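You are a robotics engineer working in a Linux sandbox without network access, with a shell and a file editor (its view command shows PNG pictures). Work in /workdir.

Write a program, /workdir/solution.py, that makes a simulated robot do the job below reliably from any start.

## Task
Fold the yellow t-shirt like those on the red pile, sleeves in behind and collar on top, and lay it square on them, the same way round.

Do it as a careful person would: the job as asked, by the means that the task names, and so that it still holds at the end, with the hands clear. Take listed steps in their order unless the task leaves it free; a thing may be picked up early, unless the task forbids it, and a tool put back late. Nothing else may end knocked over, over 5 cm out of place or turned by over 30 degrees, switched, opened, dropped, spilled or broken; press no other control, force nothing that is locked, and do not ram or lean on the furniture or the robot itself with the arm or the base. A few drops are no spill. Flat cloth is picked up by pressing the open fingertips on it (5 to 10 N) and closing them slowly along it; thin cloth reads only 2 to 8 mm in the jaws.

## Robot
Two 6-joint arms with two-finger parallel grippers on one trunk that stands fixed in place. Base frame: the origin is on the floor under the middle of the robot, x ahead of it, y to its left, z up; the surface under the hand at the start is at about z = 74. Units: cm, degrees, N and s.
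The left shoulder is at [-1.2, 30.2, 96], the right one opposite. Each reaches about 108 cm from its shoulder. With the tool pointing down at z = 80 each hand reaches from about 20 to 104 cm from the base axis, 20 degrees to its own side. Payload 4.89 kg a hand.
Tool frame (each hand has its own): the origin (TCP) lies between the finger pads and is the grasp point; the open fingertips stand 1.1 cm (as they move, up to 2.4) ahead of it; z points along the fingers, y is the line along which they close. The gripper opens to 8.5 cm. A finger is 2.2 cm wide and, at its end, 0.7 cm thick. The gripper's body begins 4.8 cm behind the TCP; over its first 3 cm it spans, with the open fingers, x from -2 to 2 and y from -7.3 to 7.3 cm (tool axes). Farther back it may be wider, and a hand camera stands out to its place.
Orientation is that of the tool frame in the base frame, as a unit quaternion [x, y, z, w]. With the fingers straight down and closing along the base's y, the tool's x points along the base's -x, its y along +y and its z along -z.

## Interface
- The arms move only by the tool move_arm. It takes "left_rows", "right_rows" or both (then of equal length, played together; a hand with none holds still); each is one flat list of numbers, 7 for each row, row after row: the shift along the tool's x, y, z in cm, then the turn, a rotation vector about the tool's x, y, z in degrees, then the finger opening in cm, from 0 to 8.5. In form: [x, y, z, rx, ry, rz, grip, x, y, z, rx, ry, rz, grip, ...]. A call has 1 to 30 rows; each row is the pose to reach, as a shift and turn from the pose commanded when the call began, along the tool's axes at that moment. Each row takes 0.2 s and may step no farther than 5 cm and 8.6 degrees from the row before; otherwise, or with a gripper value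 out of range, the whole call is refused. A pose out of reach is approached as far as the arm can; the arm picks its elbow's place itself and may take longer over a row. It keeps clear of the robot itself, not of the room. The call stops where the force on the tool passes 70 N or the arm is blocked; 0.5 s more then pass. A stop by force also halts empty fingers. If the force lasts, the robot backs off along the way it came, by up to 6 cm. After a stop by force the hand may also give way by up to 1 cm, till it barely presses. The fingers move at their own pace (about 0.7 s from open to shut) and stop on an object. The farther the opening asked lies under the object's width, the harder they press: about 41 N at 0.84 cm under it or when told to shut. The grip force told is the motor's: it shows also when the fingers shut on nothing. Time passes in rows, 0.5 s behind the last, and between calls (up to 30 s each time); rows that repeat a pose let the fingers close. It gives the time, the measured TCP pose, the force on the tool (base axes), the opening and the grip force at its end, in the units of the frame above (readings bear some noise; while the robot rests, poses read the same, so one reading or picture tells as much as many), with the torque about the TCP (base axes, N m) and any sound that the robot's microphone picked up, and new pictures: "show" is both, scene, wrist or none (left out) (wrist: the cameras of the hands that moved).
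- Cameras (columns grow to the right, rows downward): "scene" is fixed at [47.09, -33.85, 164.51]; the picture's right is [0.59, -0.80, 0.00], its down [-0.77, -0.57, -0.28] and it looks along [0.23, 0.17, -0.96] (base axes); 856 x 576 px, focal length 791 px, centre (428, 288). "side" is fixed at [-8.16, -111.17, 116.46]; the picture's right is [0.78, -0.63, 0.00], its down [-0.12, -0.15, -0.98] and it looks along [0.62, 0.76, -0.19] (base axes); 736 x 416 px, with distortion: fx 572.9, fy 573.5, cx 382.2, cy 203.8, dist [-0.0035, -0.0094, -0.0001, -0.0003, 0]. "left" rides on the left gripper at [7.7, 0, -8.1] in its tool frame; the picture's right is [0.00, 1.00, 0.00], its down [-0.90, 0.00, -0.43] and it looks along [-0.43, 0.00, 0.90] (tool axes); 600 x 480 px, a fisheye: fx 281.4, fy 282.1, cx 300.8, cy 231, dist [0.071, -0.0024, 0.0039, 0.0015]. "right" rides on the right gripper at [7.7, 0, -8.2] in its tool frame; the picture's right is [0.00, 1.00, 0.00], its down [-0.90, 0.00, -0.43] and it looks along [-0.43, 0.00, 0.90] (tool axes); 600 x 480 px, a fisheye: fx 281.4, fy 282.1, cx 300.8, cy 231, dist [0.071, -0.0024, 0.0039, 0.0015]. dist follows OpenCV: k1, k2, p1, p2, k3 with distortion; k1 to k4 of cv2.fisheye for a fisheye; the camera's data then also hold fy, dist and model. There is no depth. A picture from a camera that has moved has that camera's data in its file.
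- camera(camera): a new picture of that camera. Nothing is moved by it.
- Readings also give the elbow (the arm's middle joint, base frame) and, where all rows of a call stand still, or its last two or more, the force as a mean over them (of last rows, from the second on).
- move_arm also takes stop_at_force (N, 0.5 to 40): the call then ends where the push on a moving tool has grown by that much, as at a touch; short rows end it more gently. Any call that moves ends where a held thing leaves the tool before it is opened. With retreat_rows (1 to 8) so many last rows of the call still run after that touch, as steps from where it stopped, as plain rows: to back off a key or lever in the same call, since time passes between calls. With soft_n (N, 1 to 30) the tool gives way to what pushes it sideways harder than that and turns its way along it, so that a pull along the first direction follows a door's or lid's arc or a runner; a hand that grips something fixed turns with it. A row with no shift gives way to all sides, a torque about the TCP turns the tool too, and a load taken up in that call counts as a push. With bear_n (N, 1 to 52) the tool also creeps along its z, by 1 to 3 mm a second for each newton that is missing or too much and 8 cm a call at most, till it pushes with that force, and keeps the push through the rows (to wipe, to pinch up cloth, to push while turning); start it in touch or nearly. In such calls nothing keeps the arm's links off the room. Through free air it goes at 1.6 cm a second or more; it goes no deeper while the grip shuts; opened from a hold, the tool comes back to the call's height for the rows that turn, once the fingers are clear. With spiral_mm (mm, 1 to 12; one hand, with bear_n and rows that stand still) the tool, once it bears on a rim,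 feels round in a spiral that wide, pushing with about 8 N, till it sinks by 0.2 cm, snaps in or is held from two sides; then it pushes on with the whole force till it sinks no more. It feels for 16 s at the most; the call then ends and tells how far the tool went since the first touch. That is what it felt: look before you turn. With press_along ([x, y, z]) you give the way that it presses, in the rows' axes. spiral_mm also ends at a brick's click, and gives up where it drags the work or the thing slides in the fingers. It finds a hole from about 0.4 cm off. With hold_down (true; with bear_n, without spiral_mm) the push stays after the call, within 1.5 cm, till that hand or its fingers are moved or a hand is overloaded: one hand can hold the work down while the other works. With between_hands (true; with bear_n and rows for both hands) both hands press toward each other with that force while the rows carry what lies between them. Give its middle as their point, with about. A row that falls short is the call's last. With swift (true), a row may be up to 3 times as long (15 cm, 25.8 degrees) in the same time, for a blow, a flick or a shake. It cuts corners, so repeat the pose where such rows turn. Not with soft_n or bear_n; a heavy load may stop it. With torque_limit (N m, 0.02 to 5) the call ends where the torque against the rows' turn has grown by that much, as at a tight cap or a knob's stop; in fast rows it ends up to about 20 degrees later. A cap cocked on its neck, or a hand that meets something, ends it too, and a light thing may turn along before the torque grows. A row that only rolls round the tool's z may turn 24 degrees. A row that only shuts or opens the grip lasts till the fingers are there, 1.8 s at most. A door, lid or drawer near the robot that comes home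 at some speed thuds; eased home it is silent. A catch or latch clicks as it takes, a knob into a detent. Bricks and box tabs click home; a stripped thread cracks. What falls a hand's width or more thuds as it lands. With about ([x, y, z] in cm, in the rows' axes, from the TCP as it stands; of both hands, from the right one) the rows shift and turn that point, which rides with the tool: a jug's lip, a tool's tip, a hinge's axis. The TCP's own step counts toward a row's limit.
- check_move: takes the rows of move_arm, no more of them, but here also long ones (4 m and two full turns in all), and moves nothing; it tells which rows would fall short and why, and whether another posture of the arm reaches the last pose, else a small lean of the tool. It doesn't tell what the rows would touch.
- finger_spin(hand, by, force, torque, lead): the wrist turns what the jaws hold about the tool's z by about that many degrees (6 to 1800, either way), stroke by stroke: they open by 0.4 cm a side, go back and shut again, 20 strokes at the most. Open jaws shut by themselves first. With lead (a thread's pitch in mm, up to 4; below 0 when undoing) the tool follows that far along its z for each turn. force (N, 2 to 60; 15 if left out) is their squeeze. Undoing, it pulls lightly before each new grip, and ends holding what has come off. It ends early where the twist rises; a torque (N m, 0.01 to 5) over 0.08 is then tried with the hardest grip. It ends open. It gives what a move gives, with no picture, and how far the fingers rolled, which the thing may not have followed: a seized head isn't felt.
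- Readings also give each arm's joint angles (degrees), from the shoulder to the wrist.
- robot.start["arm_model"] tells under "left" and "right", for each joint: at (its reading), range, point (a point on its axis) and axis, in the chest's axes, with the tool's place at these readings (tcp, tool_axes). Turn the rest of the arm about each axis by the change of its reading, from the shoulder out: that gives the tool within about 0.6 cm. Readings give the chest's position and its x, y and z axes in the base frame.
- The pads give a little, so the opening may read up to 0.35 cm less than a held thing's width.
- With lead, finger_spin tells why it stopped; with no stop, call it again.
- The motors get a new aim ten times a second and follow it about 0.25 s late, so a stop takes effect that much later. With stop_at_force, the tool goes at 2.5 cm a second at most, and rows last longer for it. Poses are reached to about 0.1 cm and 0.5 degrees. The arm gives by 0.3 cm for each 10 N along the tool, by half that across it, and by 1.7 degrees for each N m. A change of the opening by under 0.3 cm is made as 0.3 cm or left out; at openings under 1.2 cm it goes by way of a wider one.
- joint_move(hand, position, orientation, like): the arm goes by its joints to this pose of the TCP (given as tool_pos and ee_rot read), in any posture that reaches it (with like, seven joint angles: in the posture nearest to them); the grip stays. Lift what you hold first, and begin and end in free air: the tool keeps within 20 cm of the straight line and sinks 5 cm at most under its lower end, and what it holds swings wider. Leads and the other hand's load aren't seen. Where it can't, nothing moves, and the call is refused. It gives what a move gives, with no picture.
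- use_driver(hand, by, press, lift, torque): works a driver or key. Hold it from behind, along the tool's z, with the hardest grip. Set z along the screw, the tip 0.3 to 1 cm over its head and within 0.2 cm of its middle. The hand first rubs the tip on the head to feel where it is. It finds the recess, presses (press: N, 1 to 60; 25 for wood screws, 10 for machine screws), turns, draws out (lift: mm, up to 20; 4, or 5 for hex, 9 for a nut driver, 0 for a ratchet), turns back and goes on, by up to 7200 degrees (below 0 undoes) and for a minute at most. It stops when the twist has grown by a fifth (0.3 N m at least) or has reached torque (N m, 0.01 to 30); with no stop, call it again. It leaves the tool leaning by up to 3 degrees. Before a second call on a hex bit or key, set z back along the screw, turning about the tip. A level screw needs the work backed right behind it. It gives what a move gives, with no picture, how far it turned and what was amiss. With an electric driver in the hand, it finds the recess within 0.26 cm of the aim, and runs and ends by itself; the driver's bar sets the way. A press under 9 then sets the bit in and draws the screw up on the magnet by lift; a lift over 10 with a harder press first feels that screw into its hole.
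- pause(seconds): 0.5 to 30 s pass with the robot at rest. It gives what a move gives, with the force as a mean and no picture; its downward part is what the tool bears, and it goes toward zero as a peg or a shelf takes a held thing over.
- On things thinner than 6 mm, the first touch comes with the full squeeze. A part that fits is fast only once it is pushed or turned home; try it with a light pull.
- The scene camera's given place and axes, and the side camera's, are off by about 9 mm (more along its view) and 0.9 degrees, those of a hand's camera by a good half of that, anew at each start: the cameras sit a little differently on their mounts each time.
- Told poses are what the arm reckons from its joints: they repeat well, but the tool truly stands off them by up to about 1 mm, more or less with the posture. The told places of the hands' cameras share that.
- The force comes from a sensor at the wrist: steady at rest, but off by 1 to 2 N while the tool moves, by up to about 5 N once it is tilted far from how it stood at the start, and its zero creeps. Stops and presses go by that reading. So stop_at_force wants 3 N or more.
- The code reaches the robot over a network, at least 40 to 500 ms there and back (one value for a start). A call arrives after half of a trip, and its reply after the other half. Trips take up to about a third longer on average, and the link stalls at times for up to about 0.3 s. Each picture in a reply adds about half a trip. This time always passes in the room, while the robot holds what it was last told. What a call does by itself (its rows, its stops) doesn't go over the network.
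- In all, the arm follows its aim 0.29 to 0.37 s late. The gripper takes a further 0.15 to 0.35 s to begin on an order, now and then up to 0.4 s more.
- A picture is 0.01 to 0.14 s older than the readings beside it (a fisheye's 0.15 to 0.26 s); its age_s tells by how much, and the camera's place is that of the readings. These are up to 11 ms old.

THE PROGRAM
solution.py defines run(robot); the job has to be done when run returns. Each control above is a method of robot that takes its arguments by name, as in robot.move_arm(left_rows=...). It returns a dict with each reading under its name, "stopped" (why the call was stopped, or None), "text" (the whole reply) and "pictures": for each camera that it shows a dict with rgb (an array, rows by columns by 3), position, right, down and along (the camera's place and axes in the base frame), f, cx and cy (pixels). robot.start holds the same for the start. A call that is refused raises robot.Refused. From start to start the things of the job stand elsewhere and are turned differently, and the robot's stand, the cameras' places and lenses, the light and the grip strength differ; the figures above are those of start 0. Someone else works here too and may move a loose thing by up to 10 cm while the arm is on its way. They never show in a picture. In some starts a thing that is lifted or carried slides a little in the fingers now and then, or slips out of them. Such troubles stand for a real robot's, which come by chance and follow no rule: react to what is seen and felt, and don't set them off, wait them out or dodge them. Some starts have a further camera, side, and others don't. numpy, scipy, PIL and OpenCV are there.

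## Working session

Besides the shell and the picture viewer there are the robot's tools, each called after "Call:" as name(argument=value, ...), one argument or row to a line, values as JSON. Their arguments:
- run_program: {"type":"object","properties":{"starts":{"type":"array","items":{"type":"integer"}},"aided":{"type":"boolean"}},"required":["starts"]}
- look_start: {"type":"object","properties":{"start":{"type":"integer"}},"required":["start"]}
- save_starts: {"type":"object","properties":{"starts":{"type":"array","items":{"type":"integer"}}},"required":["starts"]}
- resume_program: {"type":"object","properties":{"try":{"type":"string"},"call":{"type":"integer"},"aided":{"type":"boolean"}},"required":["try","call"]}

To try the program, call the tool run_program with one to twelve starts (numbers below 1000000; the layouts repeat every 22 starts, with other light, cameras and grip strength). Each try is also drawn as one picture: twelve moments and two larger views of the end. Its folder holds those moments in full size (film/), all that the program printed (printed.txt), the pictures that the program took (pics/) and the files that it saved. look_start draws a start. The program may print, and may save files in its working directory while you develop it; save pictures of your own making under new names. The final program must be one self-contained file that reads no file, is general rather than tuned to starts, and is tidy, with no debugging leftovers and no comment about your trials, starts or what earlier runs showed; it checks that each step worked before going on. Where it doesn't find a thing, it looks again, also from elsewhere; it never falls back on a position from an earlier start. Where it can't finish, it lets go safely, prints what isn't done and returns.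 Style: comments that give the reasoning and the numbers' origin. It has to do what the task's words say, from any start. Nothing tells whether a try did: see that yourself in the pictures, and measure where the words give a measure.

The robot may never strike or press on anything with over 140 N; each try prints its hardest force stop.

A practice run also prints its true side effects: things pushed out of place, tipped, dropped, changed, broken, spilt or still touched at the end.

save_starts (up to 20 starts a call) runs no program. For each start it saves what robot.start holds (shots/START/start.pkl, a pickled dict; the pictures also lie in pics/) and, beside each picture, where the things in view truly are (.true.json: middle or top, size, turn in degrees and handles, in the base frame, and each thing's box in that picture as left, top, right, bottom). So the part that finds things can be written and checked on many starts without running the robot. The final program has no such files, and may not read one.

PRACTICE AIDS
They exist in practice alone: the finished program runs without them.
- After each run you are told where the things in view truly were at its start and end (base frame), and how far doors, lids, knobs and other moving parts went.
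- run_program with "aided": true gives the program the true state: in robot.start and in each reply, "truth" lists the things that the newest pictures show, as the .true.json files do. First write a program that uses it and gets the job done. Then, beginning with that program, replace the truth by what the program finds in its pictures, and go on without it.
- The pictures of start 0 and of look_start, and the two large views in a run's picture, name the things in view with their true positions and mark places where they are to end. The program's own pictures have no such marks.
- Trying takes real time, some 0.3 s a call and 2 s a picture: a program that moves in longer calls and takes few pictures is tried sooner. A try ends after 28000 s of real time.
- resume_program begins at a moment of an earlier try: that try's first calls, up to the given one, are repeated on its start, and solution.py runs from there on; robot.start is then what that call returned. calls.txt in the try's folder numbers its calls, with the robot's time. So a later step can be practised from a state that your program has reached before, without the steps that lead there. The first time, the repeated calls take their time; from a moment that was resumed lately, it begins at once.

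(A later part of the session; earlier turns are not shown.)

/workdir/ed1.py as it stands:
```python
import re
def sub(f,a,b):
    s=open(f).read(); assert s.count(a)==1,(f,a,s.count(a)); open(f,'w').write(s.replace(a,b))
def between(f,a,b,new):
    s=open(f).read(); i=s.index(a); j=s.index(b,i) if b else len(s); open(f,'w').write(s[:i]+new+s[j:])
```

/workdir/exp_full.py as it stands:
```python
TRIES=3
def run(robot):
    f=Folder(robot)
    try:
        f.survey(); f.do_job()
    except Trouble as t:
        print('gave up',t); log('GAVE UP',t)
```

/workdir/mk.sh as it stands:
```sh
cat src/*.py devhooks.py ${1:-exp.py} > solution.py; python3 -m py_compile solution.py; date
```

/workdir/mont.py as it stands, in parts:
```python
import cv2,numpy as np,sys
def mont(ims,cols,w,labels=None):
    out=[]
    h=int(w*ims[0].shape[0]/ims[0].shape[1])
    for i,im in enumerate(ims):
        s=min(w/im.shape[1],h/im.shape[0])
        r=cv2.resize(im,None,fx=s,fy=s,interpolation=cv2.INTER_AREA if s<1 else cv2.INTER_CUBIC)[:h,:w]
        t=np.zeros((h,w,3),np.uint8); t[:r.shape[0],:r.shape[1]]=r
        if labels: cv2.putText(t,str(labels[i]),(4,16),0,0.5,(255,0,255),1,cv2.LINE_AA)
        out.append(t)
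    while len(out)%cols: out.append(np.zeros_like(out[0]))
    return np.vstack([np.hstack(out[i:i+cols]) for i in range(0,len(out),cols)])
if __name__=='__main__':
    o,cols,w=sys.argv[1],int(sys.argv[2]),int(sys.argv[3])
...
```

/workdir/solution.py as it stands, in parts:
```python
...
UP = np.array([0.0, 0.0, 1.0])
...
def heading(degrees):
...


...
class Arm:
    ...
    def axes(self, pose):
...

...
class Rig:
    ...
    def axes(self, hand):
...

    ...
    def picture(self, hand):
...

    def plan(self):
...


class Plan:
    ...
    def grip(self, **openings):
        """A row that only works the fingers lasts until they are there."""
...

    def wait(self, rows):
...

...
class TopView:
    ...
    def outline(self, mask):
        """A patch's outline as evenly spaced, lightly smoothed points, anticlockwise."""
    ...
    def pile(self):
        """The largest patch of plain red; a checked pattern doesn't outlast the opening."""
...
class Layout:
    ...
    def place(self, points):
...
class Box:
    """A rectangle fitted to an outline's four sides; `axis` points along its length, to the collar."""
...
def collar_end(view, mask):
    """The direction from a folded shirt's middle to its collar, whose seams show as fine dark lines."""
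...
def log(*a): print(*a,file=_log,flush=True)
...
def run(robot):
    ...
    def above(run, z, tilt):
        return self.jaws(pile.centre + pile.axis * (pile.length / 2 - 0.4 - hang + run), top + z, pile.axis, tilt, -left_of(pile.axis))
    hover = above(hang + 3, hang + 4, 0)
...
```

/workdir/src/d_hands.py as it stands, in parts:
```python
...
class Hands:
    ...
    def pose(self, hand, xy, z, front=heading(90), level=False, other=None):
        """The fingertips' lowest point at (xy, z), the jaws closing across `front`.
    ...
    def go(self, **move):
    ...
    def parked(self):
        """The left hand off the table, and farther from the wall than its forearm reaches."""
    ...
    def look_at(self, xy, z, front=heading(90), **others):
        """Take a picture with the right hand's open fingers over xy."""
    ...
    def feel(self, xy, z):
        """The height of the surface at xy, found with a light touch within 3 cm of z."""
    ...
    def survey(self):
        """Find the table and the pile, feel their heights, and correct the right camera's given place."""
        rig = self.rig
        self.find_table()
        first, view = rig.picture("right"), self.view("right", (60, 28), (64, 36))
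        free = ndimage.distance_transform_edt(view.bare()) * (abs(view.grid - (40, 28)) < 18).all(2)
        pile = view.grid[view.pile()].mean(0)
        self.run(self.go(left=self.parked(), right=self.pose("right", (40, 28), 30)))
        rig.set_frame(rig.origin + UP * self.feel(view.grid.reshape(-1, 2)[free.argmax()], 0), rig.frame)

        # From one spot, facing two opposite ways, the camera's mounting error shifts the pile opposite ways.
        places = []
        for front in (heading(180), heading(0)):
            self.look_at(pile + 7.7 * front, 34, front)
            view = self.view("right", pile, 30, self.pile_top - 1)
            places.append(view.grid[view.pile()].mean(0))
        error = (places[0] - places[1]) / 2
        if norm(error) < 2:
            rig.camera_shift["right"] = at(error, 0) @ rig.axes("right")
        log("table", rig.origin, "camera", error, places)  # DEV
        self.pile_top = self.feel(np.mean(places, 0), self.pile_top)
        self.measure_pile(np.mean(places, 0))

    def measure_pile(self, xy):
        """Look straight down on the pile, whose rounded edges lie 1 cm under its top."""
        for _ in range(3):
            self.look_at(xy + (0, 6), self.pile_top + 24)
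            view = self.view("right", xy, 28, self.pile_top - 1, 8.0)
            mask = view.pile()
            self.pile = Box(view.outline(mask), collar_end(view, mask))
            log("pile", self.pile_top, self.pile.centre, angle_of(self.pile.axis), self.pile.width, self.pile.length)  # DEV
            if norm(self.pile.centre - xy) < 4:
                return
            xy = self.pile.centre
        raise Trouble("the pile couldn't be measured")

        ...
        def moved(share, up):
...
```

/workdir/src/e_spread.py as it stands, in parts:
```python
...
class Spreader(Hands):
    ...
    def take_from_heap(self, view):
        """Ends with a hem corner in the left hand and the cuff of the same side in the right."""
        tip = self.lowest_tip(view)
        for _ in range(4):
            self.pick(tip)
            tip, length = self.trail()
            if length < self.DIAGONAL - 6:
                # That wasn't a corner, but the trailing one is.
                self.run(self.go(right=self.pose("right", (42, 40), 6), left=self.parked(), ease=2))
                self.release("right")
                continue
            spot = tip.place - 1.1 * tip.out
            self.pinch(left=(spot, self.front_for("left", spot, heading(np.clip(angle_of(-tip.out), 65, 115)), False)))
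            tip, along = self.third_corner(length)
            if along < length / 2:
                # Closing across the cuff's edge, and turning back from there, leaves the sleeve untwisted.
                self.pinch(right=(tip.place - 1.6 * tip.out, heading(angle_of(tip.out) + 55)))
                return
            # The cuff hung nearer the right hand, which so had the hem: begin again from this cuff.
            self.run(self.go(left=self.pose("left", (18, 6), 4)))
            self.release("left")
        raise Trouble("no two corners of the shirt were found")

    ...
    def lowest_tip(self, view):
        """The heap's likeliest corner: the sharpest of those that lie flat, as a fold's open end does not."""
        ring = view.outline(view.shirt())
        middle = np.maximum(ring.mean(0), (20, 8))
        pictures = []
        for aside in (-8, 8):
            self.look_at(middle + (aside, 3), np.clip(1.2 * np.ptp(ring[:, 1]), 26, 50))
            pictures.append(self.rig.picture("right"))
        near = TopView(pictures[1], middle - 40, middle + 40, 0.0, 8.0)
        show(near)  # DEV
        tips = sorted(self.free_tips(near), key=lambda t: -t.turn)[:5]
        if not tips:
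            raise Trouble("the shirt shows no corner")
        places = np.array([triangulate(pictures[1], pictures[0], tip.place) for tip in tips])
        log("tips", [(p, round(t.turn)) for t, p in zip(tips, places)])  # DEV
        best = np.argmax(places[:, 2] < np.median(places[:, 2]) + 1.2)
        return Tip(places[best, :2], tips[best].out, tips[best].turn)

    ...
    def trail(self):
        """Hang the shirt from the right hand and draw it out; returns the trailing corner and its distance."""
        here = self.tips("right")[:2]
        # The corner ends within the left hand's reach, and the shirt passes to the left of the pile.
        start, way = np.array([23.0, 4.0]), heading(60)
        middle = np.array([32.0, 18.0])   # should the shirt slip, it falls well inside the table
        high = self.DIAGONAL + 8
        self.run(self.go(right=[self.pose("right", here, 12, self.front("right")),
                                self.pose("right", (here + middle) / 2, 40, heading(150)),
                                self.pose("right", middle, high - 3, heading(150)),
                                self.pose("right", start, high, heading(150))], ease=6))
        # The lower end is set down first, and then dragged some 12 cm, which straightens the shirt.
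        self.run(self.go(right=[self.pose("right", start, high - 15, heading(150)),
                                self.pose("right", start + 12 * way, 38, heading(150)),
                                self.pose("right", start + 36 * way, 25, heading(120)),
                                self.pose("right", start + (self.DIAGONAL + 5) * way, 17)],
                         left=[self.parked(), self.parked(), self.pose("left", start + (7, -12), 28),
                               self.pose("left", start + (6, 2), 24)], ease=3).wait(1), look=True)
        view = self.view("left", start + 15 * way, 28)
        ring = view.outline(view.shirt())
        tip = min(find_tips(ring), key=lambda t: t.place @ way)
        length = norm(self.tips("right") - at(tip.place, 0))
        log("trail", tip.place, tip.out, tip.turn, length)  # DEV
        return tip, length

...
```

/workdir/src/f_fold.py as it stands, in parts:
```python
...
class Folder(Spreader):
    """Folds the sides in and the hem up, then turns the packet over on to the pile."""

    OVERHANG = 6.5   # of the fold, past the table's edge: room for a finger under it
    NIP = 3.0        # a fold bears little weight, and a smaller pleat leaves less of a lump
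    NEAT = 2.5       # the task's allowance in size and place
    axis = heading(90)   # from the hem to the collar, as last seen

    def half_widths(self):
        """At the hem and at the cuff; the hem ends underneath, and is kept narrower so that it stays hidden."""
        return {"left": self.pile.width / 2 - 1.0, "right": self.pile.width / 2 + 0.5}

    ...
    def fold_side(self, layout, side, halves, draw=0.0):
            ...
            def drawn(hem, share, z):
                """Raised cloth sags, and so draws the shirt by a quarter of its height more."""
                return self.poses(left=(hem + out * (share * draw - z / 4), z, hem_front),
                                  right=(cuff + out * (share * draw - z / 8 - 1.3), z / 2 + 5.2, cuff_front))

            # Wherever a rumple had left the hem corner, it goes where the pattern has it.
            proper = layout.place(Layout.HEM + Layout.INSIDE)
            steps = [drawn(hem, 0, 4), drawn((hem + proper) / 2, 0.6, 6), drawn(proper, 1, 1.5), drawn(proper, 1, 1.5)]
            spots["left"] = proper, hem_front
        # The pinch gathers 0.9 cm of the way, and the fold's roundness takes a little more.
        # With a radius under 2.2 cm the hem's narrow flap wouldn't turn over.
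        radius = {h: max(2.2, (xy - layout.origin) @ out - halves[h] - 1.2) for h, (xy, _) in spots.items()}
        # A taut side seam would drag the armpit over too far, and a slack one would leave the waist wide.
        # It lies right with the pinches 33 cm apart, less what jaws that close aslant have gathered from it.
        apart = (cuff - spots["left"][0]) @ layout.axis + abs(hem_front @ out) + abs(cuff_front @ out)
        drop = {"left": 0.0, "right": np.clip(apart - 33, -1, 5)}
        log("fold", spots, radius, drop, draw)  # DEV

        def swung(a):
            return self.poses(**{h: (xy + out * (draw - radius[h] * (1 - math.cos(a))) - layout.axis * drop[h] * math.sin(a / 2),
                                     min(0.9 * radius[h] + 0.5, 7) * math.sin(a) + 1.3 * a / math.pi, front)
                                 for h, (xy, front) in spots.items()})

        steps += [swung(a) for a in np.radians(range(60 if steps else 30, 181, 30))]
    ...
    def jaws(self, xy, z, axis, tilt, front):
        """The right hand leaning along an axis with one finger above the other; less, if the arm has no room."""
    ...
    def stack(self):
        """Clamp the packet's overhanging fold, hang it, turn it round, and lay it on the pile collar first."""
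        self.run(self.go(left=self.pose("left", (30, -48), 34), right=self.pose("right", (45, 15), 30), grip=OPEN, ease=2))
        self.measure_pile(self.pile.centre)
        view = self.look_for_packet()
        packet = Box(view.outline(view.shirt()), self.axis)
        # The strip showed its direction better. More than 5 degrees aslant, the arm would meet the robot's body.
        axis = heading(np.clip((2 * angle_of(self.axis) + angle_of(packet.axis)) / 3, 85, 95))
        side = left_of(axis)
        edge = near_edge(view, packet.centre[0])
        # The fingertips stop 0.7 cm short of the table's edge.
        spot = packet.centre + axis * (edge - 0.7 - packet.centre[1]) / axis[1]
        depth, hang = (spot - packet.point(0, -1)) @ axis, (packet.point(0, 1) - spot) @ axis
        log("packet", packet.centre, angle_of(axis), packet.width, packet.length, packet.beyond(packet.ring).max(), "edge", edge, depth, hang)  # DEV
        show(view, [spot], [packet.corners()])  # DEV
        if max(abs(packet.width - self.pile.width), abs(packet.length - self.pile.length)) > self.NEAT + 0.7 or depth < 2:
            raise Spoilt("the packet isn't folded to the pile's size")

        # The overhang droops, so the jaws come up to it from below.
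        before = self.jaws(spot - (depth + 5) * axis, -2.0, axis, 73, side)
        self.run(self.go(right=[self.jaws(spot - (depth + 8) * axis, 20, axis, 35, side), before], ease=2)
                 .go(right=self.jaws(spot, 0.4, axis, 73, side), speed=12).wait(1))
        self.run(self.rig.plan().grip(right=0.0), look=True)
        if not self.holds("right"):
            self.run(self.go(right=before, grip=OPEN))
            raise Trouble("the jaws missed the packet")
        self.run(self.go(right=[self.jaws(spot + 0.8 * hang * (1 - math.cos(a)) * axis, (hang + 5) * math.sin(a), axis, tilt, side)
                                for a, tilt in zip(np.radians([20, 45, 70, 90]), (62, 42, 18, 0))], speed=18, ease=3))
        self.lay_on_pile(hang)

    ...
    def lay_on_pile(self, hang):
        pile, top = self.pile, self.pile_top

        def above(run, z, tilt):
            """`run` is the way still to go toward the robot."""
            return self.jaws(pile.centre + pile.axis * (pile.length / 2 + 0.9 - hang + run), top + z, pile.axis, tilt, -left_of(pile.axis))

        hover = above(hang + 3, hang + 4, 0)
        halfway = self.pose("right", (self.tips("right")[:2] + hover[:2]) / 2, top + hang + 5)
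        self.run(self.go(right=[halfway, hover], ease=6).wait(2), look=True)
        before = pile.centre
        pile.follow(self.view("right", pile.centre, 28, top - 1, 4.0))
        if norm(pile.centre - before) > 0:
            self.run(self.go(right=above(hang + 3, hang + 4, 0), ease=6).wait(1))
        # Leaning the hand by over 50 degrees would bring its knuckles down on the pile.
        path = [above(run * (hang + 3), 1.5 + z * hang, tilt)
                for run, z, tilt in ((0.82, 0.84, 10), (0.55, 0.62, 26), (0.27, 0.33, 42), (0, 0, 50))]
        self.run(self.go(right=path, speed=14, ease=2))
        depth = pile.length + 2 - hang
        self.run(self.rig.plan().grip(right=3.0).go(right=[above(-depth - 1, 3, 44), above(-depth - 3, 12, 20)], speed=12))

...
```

View /workdir/v/a.png

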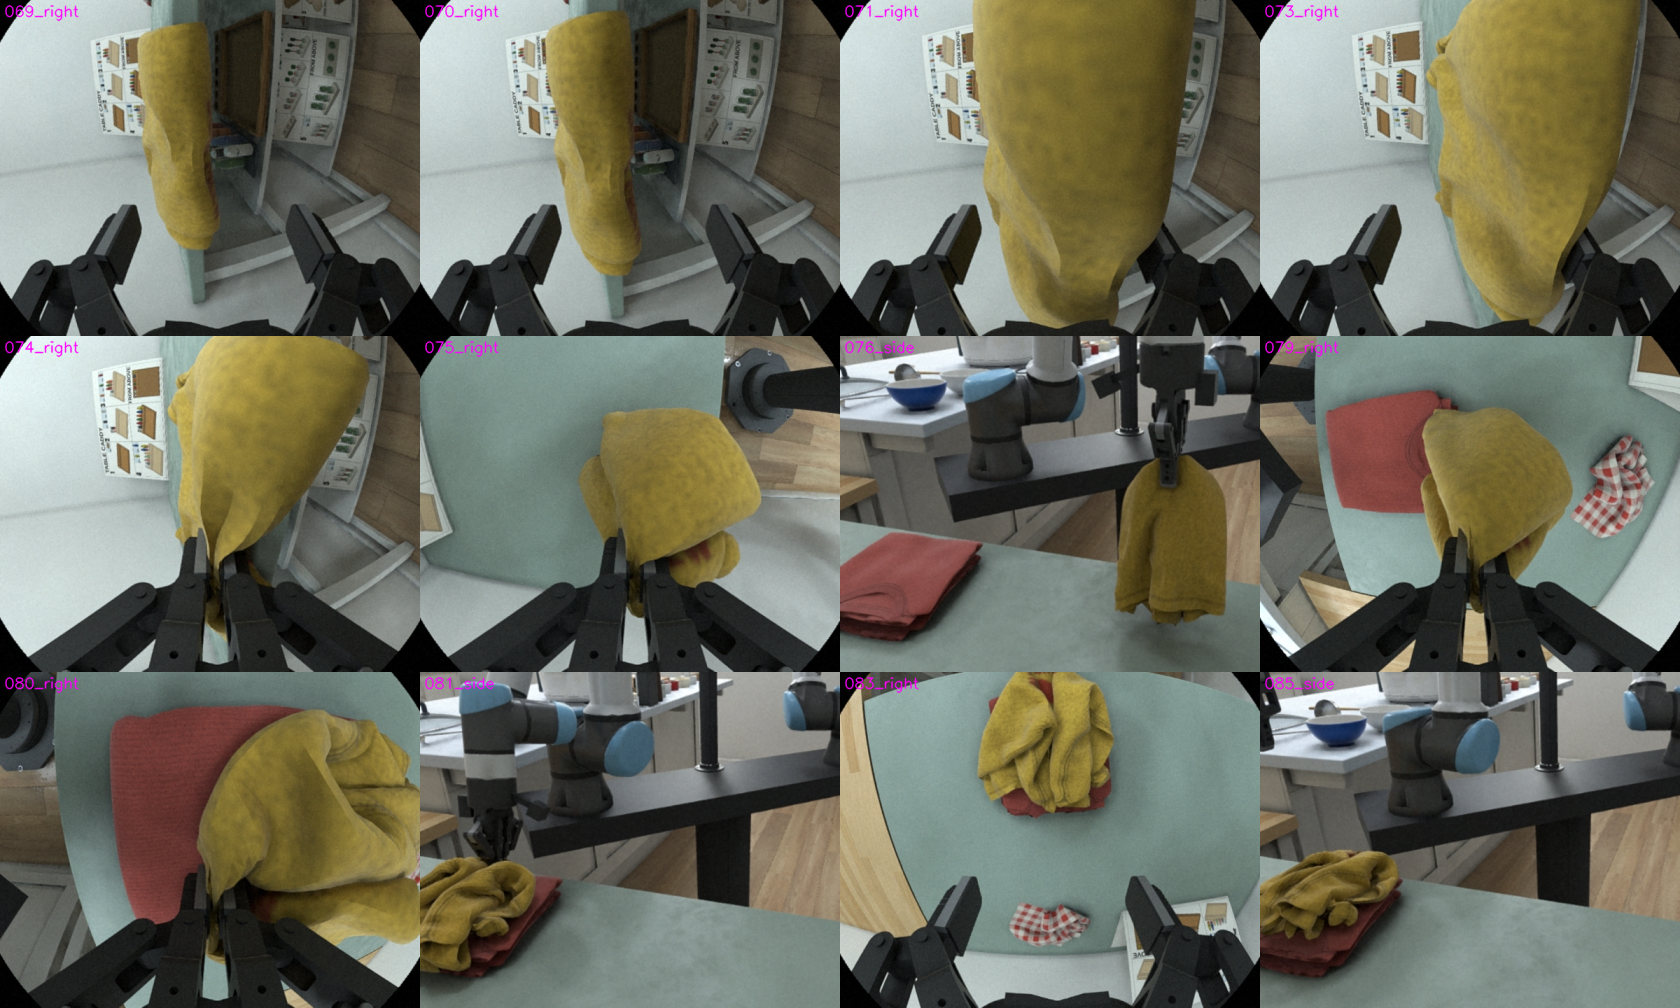

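```bash
cd /workdir; cat > e.py <<'EOF'
from ed1 import *
f='src/d_hands.py'
sub(f,'''        self.pile_top = self.feel(np.mean(places, 0), self.pile_top)
        self.measure_pile(np.mean(places, 0))
''','''        pile = np.mean(places, 0)
        self.pile_top = self.feel(pile, self.pile_top)

        # An error along the camera's view would scale the pile, and shows as a shift between two views.
        first, second = (self.pile_from(pile, aside).centre for aside in (-7, 7))
        error = (second[0] - first[0]) / 14 * (rig.picture("right").place[2] - self.pile_top + 1)
        if abs(error) < 2:
            rig.camera_shift["right"] -= error * UP @ rig.axes("right")
        log("height", error, first, second)  # DEV
        self.measure_pile(pile)

    def pile_from(self, xy, aside=0.0):
        """Look straight down on the pile, whose rounded edges lie 1 cm under its top."""
        self.look_at(xy + (aside, 6), self.pile_top + 24)
        view = self.view("right", xy, 28, self.pile_top - 1, 8.0)
        mask = view.pile()
        return Box(view.outline(mask), collar_end(view, mask))
''')
sub(f,'''        """Look straight down on the pile, whose rounded edges lie 1 cm under its top."""
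        for _ in range(3):
            self.look_at(xy + (0, 6), self.pile_top + 24)
            view = self.view("right", xy, 28, self.pile_top - 1, 8.0)
            mask = view.pile()
            self.pile = Box(view.outline(mask), collar_end(view, mask))
''','''        """Measure the pile, again from nearer if it has been moved."""
        for _ in range(3):
            self.pile = self.pile_from(xy)
''')
f='src/e_spread.py'
sub(f,'''        best = np.argmax(places[:, 2] < np.median(places[:, 2]) + 1.2)
''','''        # A corner turns by about 90 degrees; a centimetre of height counts as much as 20 of them.
        best = np.argmax([min(t.turn, 95) - 20 * max(0.0, z - np.percentile(places[:, 2], 25)) for t, z in zip(tips, places[:, 2])])
''')
between(f,'''        # The lower end is set down first''','''        view = self.view("left", start''','''        # The hand goes aside faster than down, so the lower end trails from its first touch and can't bunch up.
        self.run(self.go(right=[self.pose("right", start + 3 * way, high - 6, heading(150)),
                                self.pose("right", start + 21 * way, 43, heading(150)),
                                self.pose("right", start + 42 * way, 26, heading(120)),
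                                self.pose("right", start + (self.DIAGONAL + 4) * way, 15)],
                         left=[self.parked(), self.parked(), self.pose("left", start + (7, -12), 28),
                               self.pose("left", start + (6, 2), 24)], ease=3).wait(1), look=True)
''')
sub(f,'start, way = np.array([23.0, 4.0]), heading(60)','start, way = np.array([24.0, 3.5]), heading(60)')
sub(f,'if length < self.DIAGONAL - 6:','if length < self.DIAGONAL - 7:')
f='src/f_fold.py'
sub(f,'''        """At the hem and at the cuff; the hem ends underneath, and is kept narrower so that it stays hidden."""
        return {"left": self.pile.width / 2 - 1.0, "right": self.pile.width / 2 + 0.5}''',
'''        """At the hem, which ends underneath and must stay hidden, and at the cuff, which must cross the middle."""
        return {"left": self.pile.width / 2 - 0.9, "right": self.pile.width / 2 - 0.3}''')
sub(f,'''            spots["left"] = proper, hem_front
''','''            spots["left"] = proper, hem_front
            halves = dict(halves, left=halves["left"] - 0.7)   # the hem stretches, and follows less far
''')
sub(f,'''        # The pinch gathers 0.9 cm of the way, and the fold's roundness takes a little more.
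''','''        # The pinch gathers a little of the way.
''')
sub(f,'halves[h] - 1.2)','halves[h] - 0.4)')
sub(f,'np.clip(apart - 33, -1, 5)','np.clip(apart - 33, -0.5, 5)')
sub(f,'OVERHANG = 6.5   # of the fold, past the table\'s edge: room for a finger under it','OVERHANG = 7.3   # of the fold, past the table\'s edge; any more would hang straight down')
between(f,'''        # The fingertips stop 0.7 cm short''','''        depth, hang =''','''        # Shut this far in, the jaws hold the sleeves too; without them the hanging packet rolls up.
        spot = packet.centre + axis * (edge + 0.5 - packet.centre[1]) / axis[1]
''')
between(f,'''        # The overhang droops''','''        self.run(self.rig.plan().grip(right=0.0)''','''        # The overhang droops 4 cm. The open lower fingertip, 2.5 cm behind and 3.7 cm under the shut ones' place,
        # passes beneath it to 0.9 cm from the table, and swings it up and out.
        before, *scoop = (self.jaws(spot + x * axis, z, axis, 73, side) for x, z in ((-7, -2), (1.1, -0.9), (0, 2.7)))
        self.run(self.go(right=[self.jaws(spot - 12 * axis, 20, axis, 35, side), before], ease=2)
                 .go(right=scoop[0], speed=12).wait(1).go(right=scoop[1], speed=10).wait(1))
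''')
sub(f,'pile.length / 2 + 0.9 - hang','pile.length / 2 - 0.4 - hang')
sub(f,'''        depth = pile.length + 2 - hang
''','''        depth = pile.length + 1 - hang
''')
sub(f,'above(-depth - 1, 3, 44)','above(-depth - 1, 4, 44)')
EOF
python3 e.py; sh mk.sh exp_full.py; sed -n '/def stack/,/def look_for/p' solution.py
```

```text
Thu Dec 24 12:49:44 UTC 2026
    def stack(self):
        """Clamp the packet's overhanging fold, hang it, turn it round, and lay it on the pile collar first."""
        self.run(self.go(left=self.pose("left", (30, -48), 34), right=self.pose("right", (45, 15), 30), grip=OPEN, ease=2))
        self.measure_pile(self.pile.centre)
        view = self.look_for_packet()
        packet = Box(view.outline(view.shirt()), self.axis)
        # The strip showed its direction better. More than 5 degrees aslant, the arm would meet the robot's body.
        axis = heading(np.clip((2 * angle_of(self.axis) + angle_of(packet.axis)) / 3, 85, 95))
        side = left_of(axis)
        edge = near_edge(view, packet.centre[0])
        # Shut this far in, the jaws hold the sleeves too; without them the hanging packet rolls up.
        spot = packet.centre + axis * (edge + 0.5 - packet.centre[1]) / axis[1]
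        depth, hang = (spot - packet.point(0, -1)) @ axis, (packet.point(0, 1) - spot) @ axis
        log("packet", packet.centre, angle_of(axis), packet.width, packet.length, packet.beyond(packet.ring).max(), "edge", edge, depth, hang)  # DEV
        show(view, [spot], [packet.corners()])  # DEV
        if max(abs(packet.width - self.pile.width), abs(packet.length - self.pile.length)) > self.NEAT + 0.7 or depth < 2:
            raise Spoilt("the packet isn't folded to the pile's size")

        # The overhang droops 4 cm. The open lower fingertip, 2.5 cm behind and 3.7 cm under the shut ones' place,
        # passes beneath it to 0.9 cm from the table, and swings it up and out.
        before, *scoop = (self.jaws(spot + x * axis, z, axis, 73, side) for x, z in ((-7, -2), (1.1, -0.9), (0, 2.7)))
        self.run(self.go(right=[self.jaws(spot - 12 * axis, 20, axis, 35, side), before], ease=2)
                 .go(right=scoop[0], speed=12).wait(1).go(right=scoop[1], speed=10).wait(1))
        self.run(self.rig.plan().grip(right=0.0), look=True)
        if not self.holds("right"):
            self.run(self.go(right=before, grip=OPEN))
            raise Trouble("the jaws missed the packet")
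        self.run(self.go(right=[self.jaws(spot + 0.8 * hang * (1 - math.cos(a)) * axis, (hang + 5) * math.sin(a), axis, tilt, side)
                                for a, tilt in zip(np.radians([20, 45, 70, 90]), (62, 42, 18, 0))], speed=18, ease=3))
        self.lay_on_pile(hang)

    def look_for_packet(self):
```

```bash
cd /workdir; cat > e.py <<'EOF'
from ed1 import *
f='src/d_hands.py'
sub(f,'["right"] -= error * UP @','["right"] += error * UP @')
f='src/f_fold.py'
sub(f,'''        if max(abs(packet.width - self.pile.width), abs(packet.length - self.pile.length)) > self.NEAT + 0.7 or depth < 2:''',
'''        if abs(packet.width - self.pile.width) > self.NEAT + 0.7 or abs(hang + self.OVERHANG - 1 - self.pile.length) > 3 or depth < 2:''')
EOF
python3 e.py; sh mk.sh exp_full.py
```

```text
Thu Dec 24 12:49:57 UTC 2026
```

Call:
run_program(
  starts=[67,70,49,50],
  aided=true,
)

```text
start 67: the program ran to its end; ended at 216 s after 51 calls; force stops 0; side effects: none; picture: runs/042_start67/film.png
truly, at the start (base frame, cm): yellow t-shirt middle [67.7, -35.4, 76.6], its own corners (two of the hem, then the upper outer ends) [[62.4, -32.6, 74.6], [67.7, -31.7, 74.2], [65.7, -38.3, 74.1], [78.8, -26.0, 74.7]], the middle of its top edge [73.2, -36.1, 74.2], 20% lying open; folded red t-shirt middle [38.8, -66.1, 77.1], turned -128.0 degrees; folded red t-shirt middle [39.7, -67.2, 75.0], turned -130.0 degrees
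truly, at the end (base frame, cm): yellow t-shirt middle [38.4, -66.7, 80.1], its own corners (two of the hem, then the upper outer ends) [[49.0, -69.6, 78.3], [43.3, -74.1, 78.3], [41.3, -61.4, 80.1], [39.2, -67.1, 80.2]], the middle of its top edge [47.6, -74.8, 79.0], 22% lying open; folded red t-shirt middle [38.8, -66.1, 77.1], turned -128.0 degrees; folded red t-shirt middle [39.7, -67.2, 75.0], turned -130.0 degrees
final [-1.5 -0.8 -1.   2.7] -2.3 1.8

start 70: the program ran to its end; ended at 204 s after 52 calls; force stops 0; side effects: none; picture: runs/042_start70/film.png
truly, at the start (base frame, cm): yellow t-shirt middle [74.4, -39.2, 76.6], its own corners (two of the hem, then the upper outer ends) [[68.4, -39.4, 74.6], [72.6, -35.9, 74.2], [74.1, -42.7, 74.1], [79.6, -25.5, 74.7]], the middle of its top edge [79.5, -37.1, 74.2], 20% lying open; folded red t-shirt middle [49.4, -72.0, 77.1], turned -164.0 degrees; folded red t-shirt middle [49.3, -72.8, 75.0], turned -167.0 degrees
truly, at the end (base frame, cm): yellow t-shirt middle [48.9, -71.9, 80.3], its own corners (two of the hem, then the upper outer ends) [[57.8, -81.3, 78.3], [49.5, -83.1, 79.9], [53.2, -69.0, 79.8], [44.5, -73.0, 79.5]], the middle of its top edge [50.3, -84.0, 80.9], 23% lying open; folded red t-shirt middle [49.4, -72.0, 77.1], turned -164.0 degrees; folded red t-shirt middle [49.3, -72.8, 75.0], turned -167.0 degrees; checked napkin middle [72.6, -99.1, 75.5], its own corners [[73.4, -94.4, 74.1], [81.9, -95.2, 74.1], [82.6, -106.0, 74.1], [59.1, -98.8, 74.1]], 33% lying open
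final [-1.5 -0.6 -1.3  1.6] -2.1 0.2

start 49: the program ran to its end; ended at 206 s after 51 calls; force stops 0; side effects: none; picture: runs/042_start49/film.png
truly, at the start (base frame, cm): yellow t-shirt middle [74.9, -36.0, 76.6], its own corners (two of the hem, then the upper outer ends) [[70.5, -32.0, 74.6], [75.9, -32.4, 74.2], [72.3, -38.3, 74.1], [88.1, -29.7, 74.7]], the middle of its top edge [80.1, -38.0, 74.2], 20% lying open; folded red t-shirt middle [45.3, -58.4, 77.1], turned -129.0 degrees; folded red t-shirt middle [46.1, -59.6, 75.0], turned -132.0 degrees
truly, at the end (base frame, cm): yellow t-shirt middle [44.0, -58.1, 80.1], its own corners (two of the hem, then the upper outer ends) [[54.7, -59.4, 78.9], [50.2, -66.0, 79.0], [48.2, -55.4, 80.2], [44.0, -58.6, 80.5]], the middle of its top edge [51.6, -67.2, 78.3], 24% lying open; folded red t-shirt middle [45.3, -58.4, 77.1], turned -129.0 degrees; folded red t-shirt middle [46.1, -59.6, 75.0], turned -132.0 degrees
final [-1.1 -0.2  0.8  0.7] -1.3 1.5

start 50: the program ran to its end; ended at 210 s after 52 calls; force stops 0; side effects: none; picture: runs/042_start50/film.png
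truly, at the start (base frame, cm): yellow t-shirt middle [68.6, -36.1, 76.6], its own corners (two of the hem, then the upper outer ends) [[62.9, -34.4, 74.6], [67.9, -32.4, 74.2], [67.2, -39.3, 74.1], [77.7, -24.7, 74.8]], the middle of its top edge [74.1, -35.7, 74.2], 20% lying open; folded red t-shirt middle [55.0, -69.9, 77.1], turned -141.0 degrees; folded red t-shirt middle [54.6, -71.5, 75.0], turned -143.0 degrees
truly, at the end (base frame, cm): yellow t-shirt middle [54.7, -70.1, 80.0], its own corners (two of the hem, then the upper outer ends) [[61.4, -77.2, 78.8], [59.4, -77.6, 78.9], [59.6, -67.4, 80.4], [53.8, -71.0, 79.5]], the middle of its top edge [61.9, -79.8, 77.8], 24% lying open; folded red t-shirt middle [55.0, -69.9, 77.1], turned -141.0 degrees; folded red t-shirt middle [54.6, -71.5, 75.0], turned -143.0 degrees; checked napkin middle [72.6, -99.1, 75.5], its own corners [[73.4, -94.4, 74.1], [81.9, -95.2, 74.1], [82.6, -106.0, 74.1], [59.1, -98.8, 74.1]], 33% lying open
final [-0.8 -0.2 -1.8  1. ] -0.9 -0.8
```

```bash
cd /workdir && ls && wc -l src/*.py && ls -d tries/* 2>/dev/null | tail -8; cat lg.sh tv.py
```

```text
__pycache__
dev.py
devhooks.py
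e.py
ed1.py
exp.py
exp_full.py
exp_survey.py
fake.py
flap.py
fv.py
kin.py
lg.sh
lib.py
mk.sh
mont.py
old
ov.py
pics
pv.py
runs
rv.py
shots
solution.py
src
start0
t1.py
t10.py
t11.py
t12.py
t13.py
t2.py
t3.py
t4.py
t5.py
t6.py
t7.py
t8.py
t9.py
tv.py
v
xlib.py
zv.py
  403 src/a_base.py
  201 src/b_shapes.py
  247 src/d_hands.py
  164 src/e_spread.py
  197 src/f_fold.py
 1212 total
# compact log: lg.sh RUN [from-line-regex]
sed -E -e 's/ rt[0-9]+ rows[0-9]+//' -e 's/F \[[^]]*\]//g' -e 's/np.float64//g' -e 's/array//g' -e 's/([0-9]\.[0-9])[0-9]{3,}/\1/g' -e 's/ +/ /g' -e 's/\[ /[/g' -e 's/tilt/t/g' -e 's/roll/r/g' runs/$1/log.txt | grep -v "${3:- truth}" | cut -c1-${2:-170}
"""tv.py COLS W RUN:i,j : saved top views, cropped to the yellow"""
import sys,cv2,numpy as np,glob
from mont import mont
ims=[];lab=[];c=int(sys.argv[1]);w=int(sys.argv[2])
for a in sys.argv[3:]:
    run,idx=a.split(':'); fs=sorted(glob.glob(f'runs/{run}/top*.png'))
    for i in idx.split(','):
        try: f=fs[int(i)]
        except IndexError: continue
        im=cv2.imread(f); b,g,r=[im[...,k].astype(float)+2 for k in range(3)]
        m=cv2.morphologyEx(((b/g<0.5)&(r/g<1.8)&(g>40)).astype(np.uint8),cv2.MORPH_OPEN,np.ones((7,7)))
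        if m.any():
            ys,xs=np.nonzero(m); s=int(max(np.ptp(ys),np.ptp(xs))*0.5*1.3)+5; cy,cx=(ys.min()+ys.max())//2,(xs.min()+xs.max())//2
            im=cv2.getRectSubPix(im,(2*s,2*s),(float(cx),float(cy)))
        ims.append(cv2.resize(im,(w,w),interpolation=cv2.INTER_CUBIC)); lab.append(run.replace('_start','s')+' '+f[-6:-4])
cv2.imwrite('v/a.png',mont(ims,min(c,len(ims)),w,lab))
```

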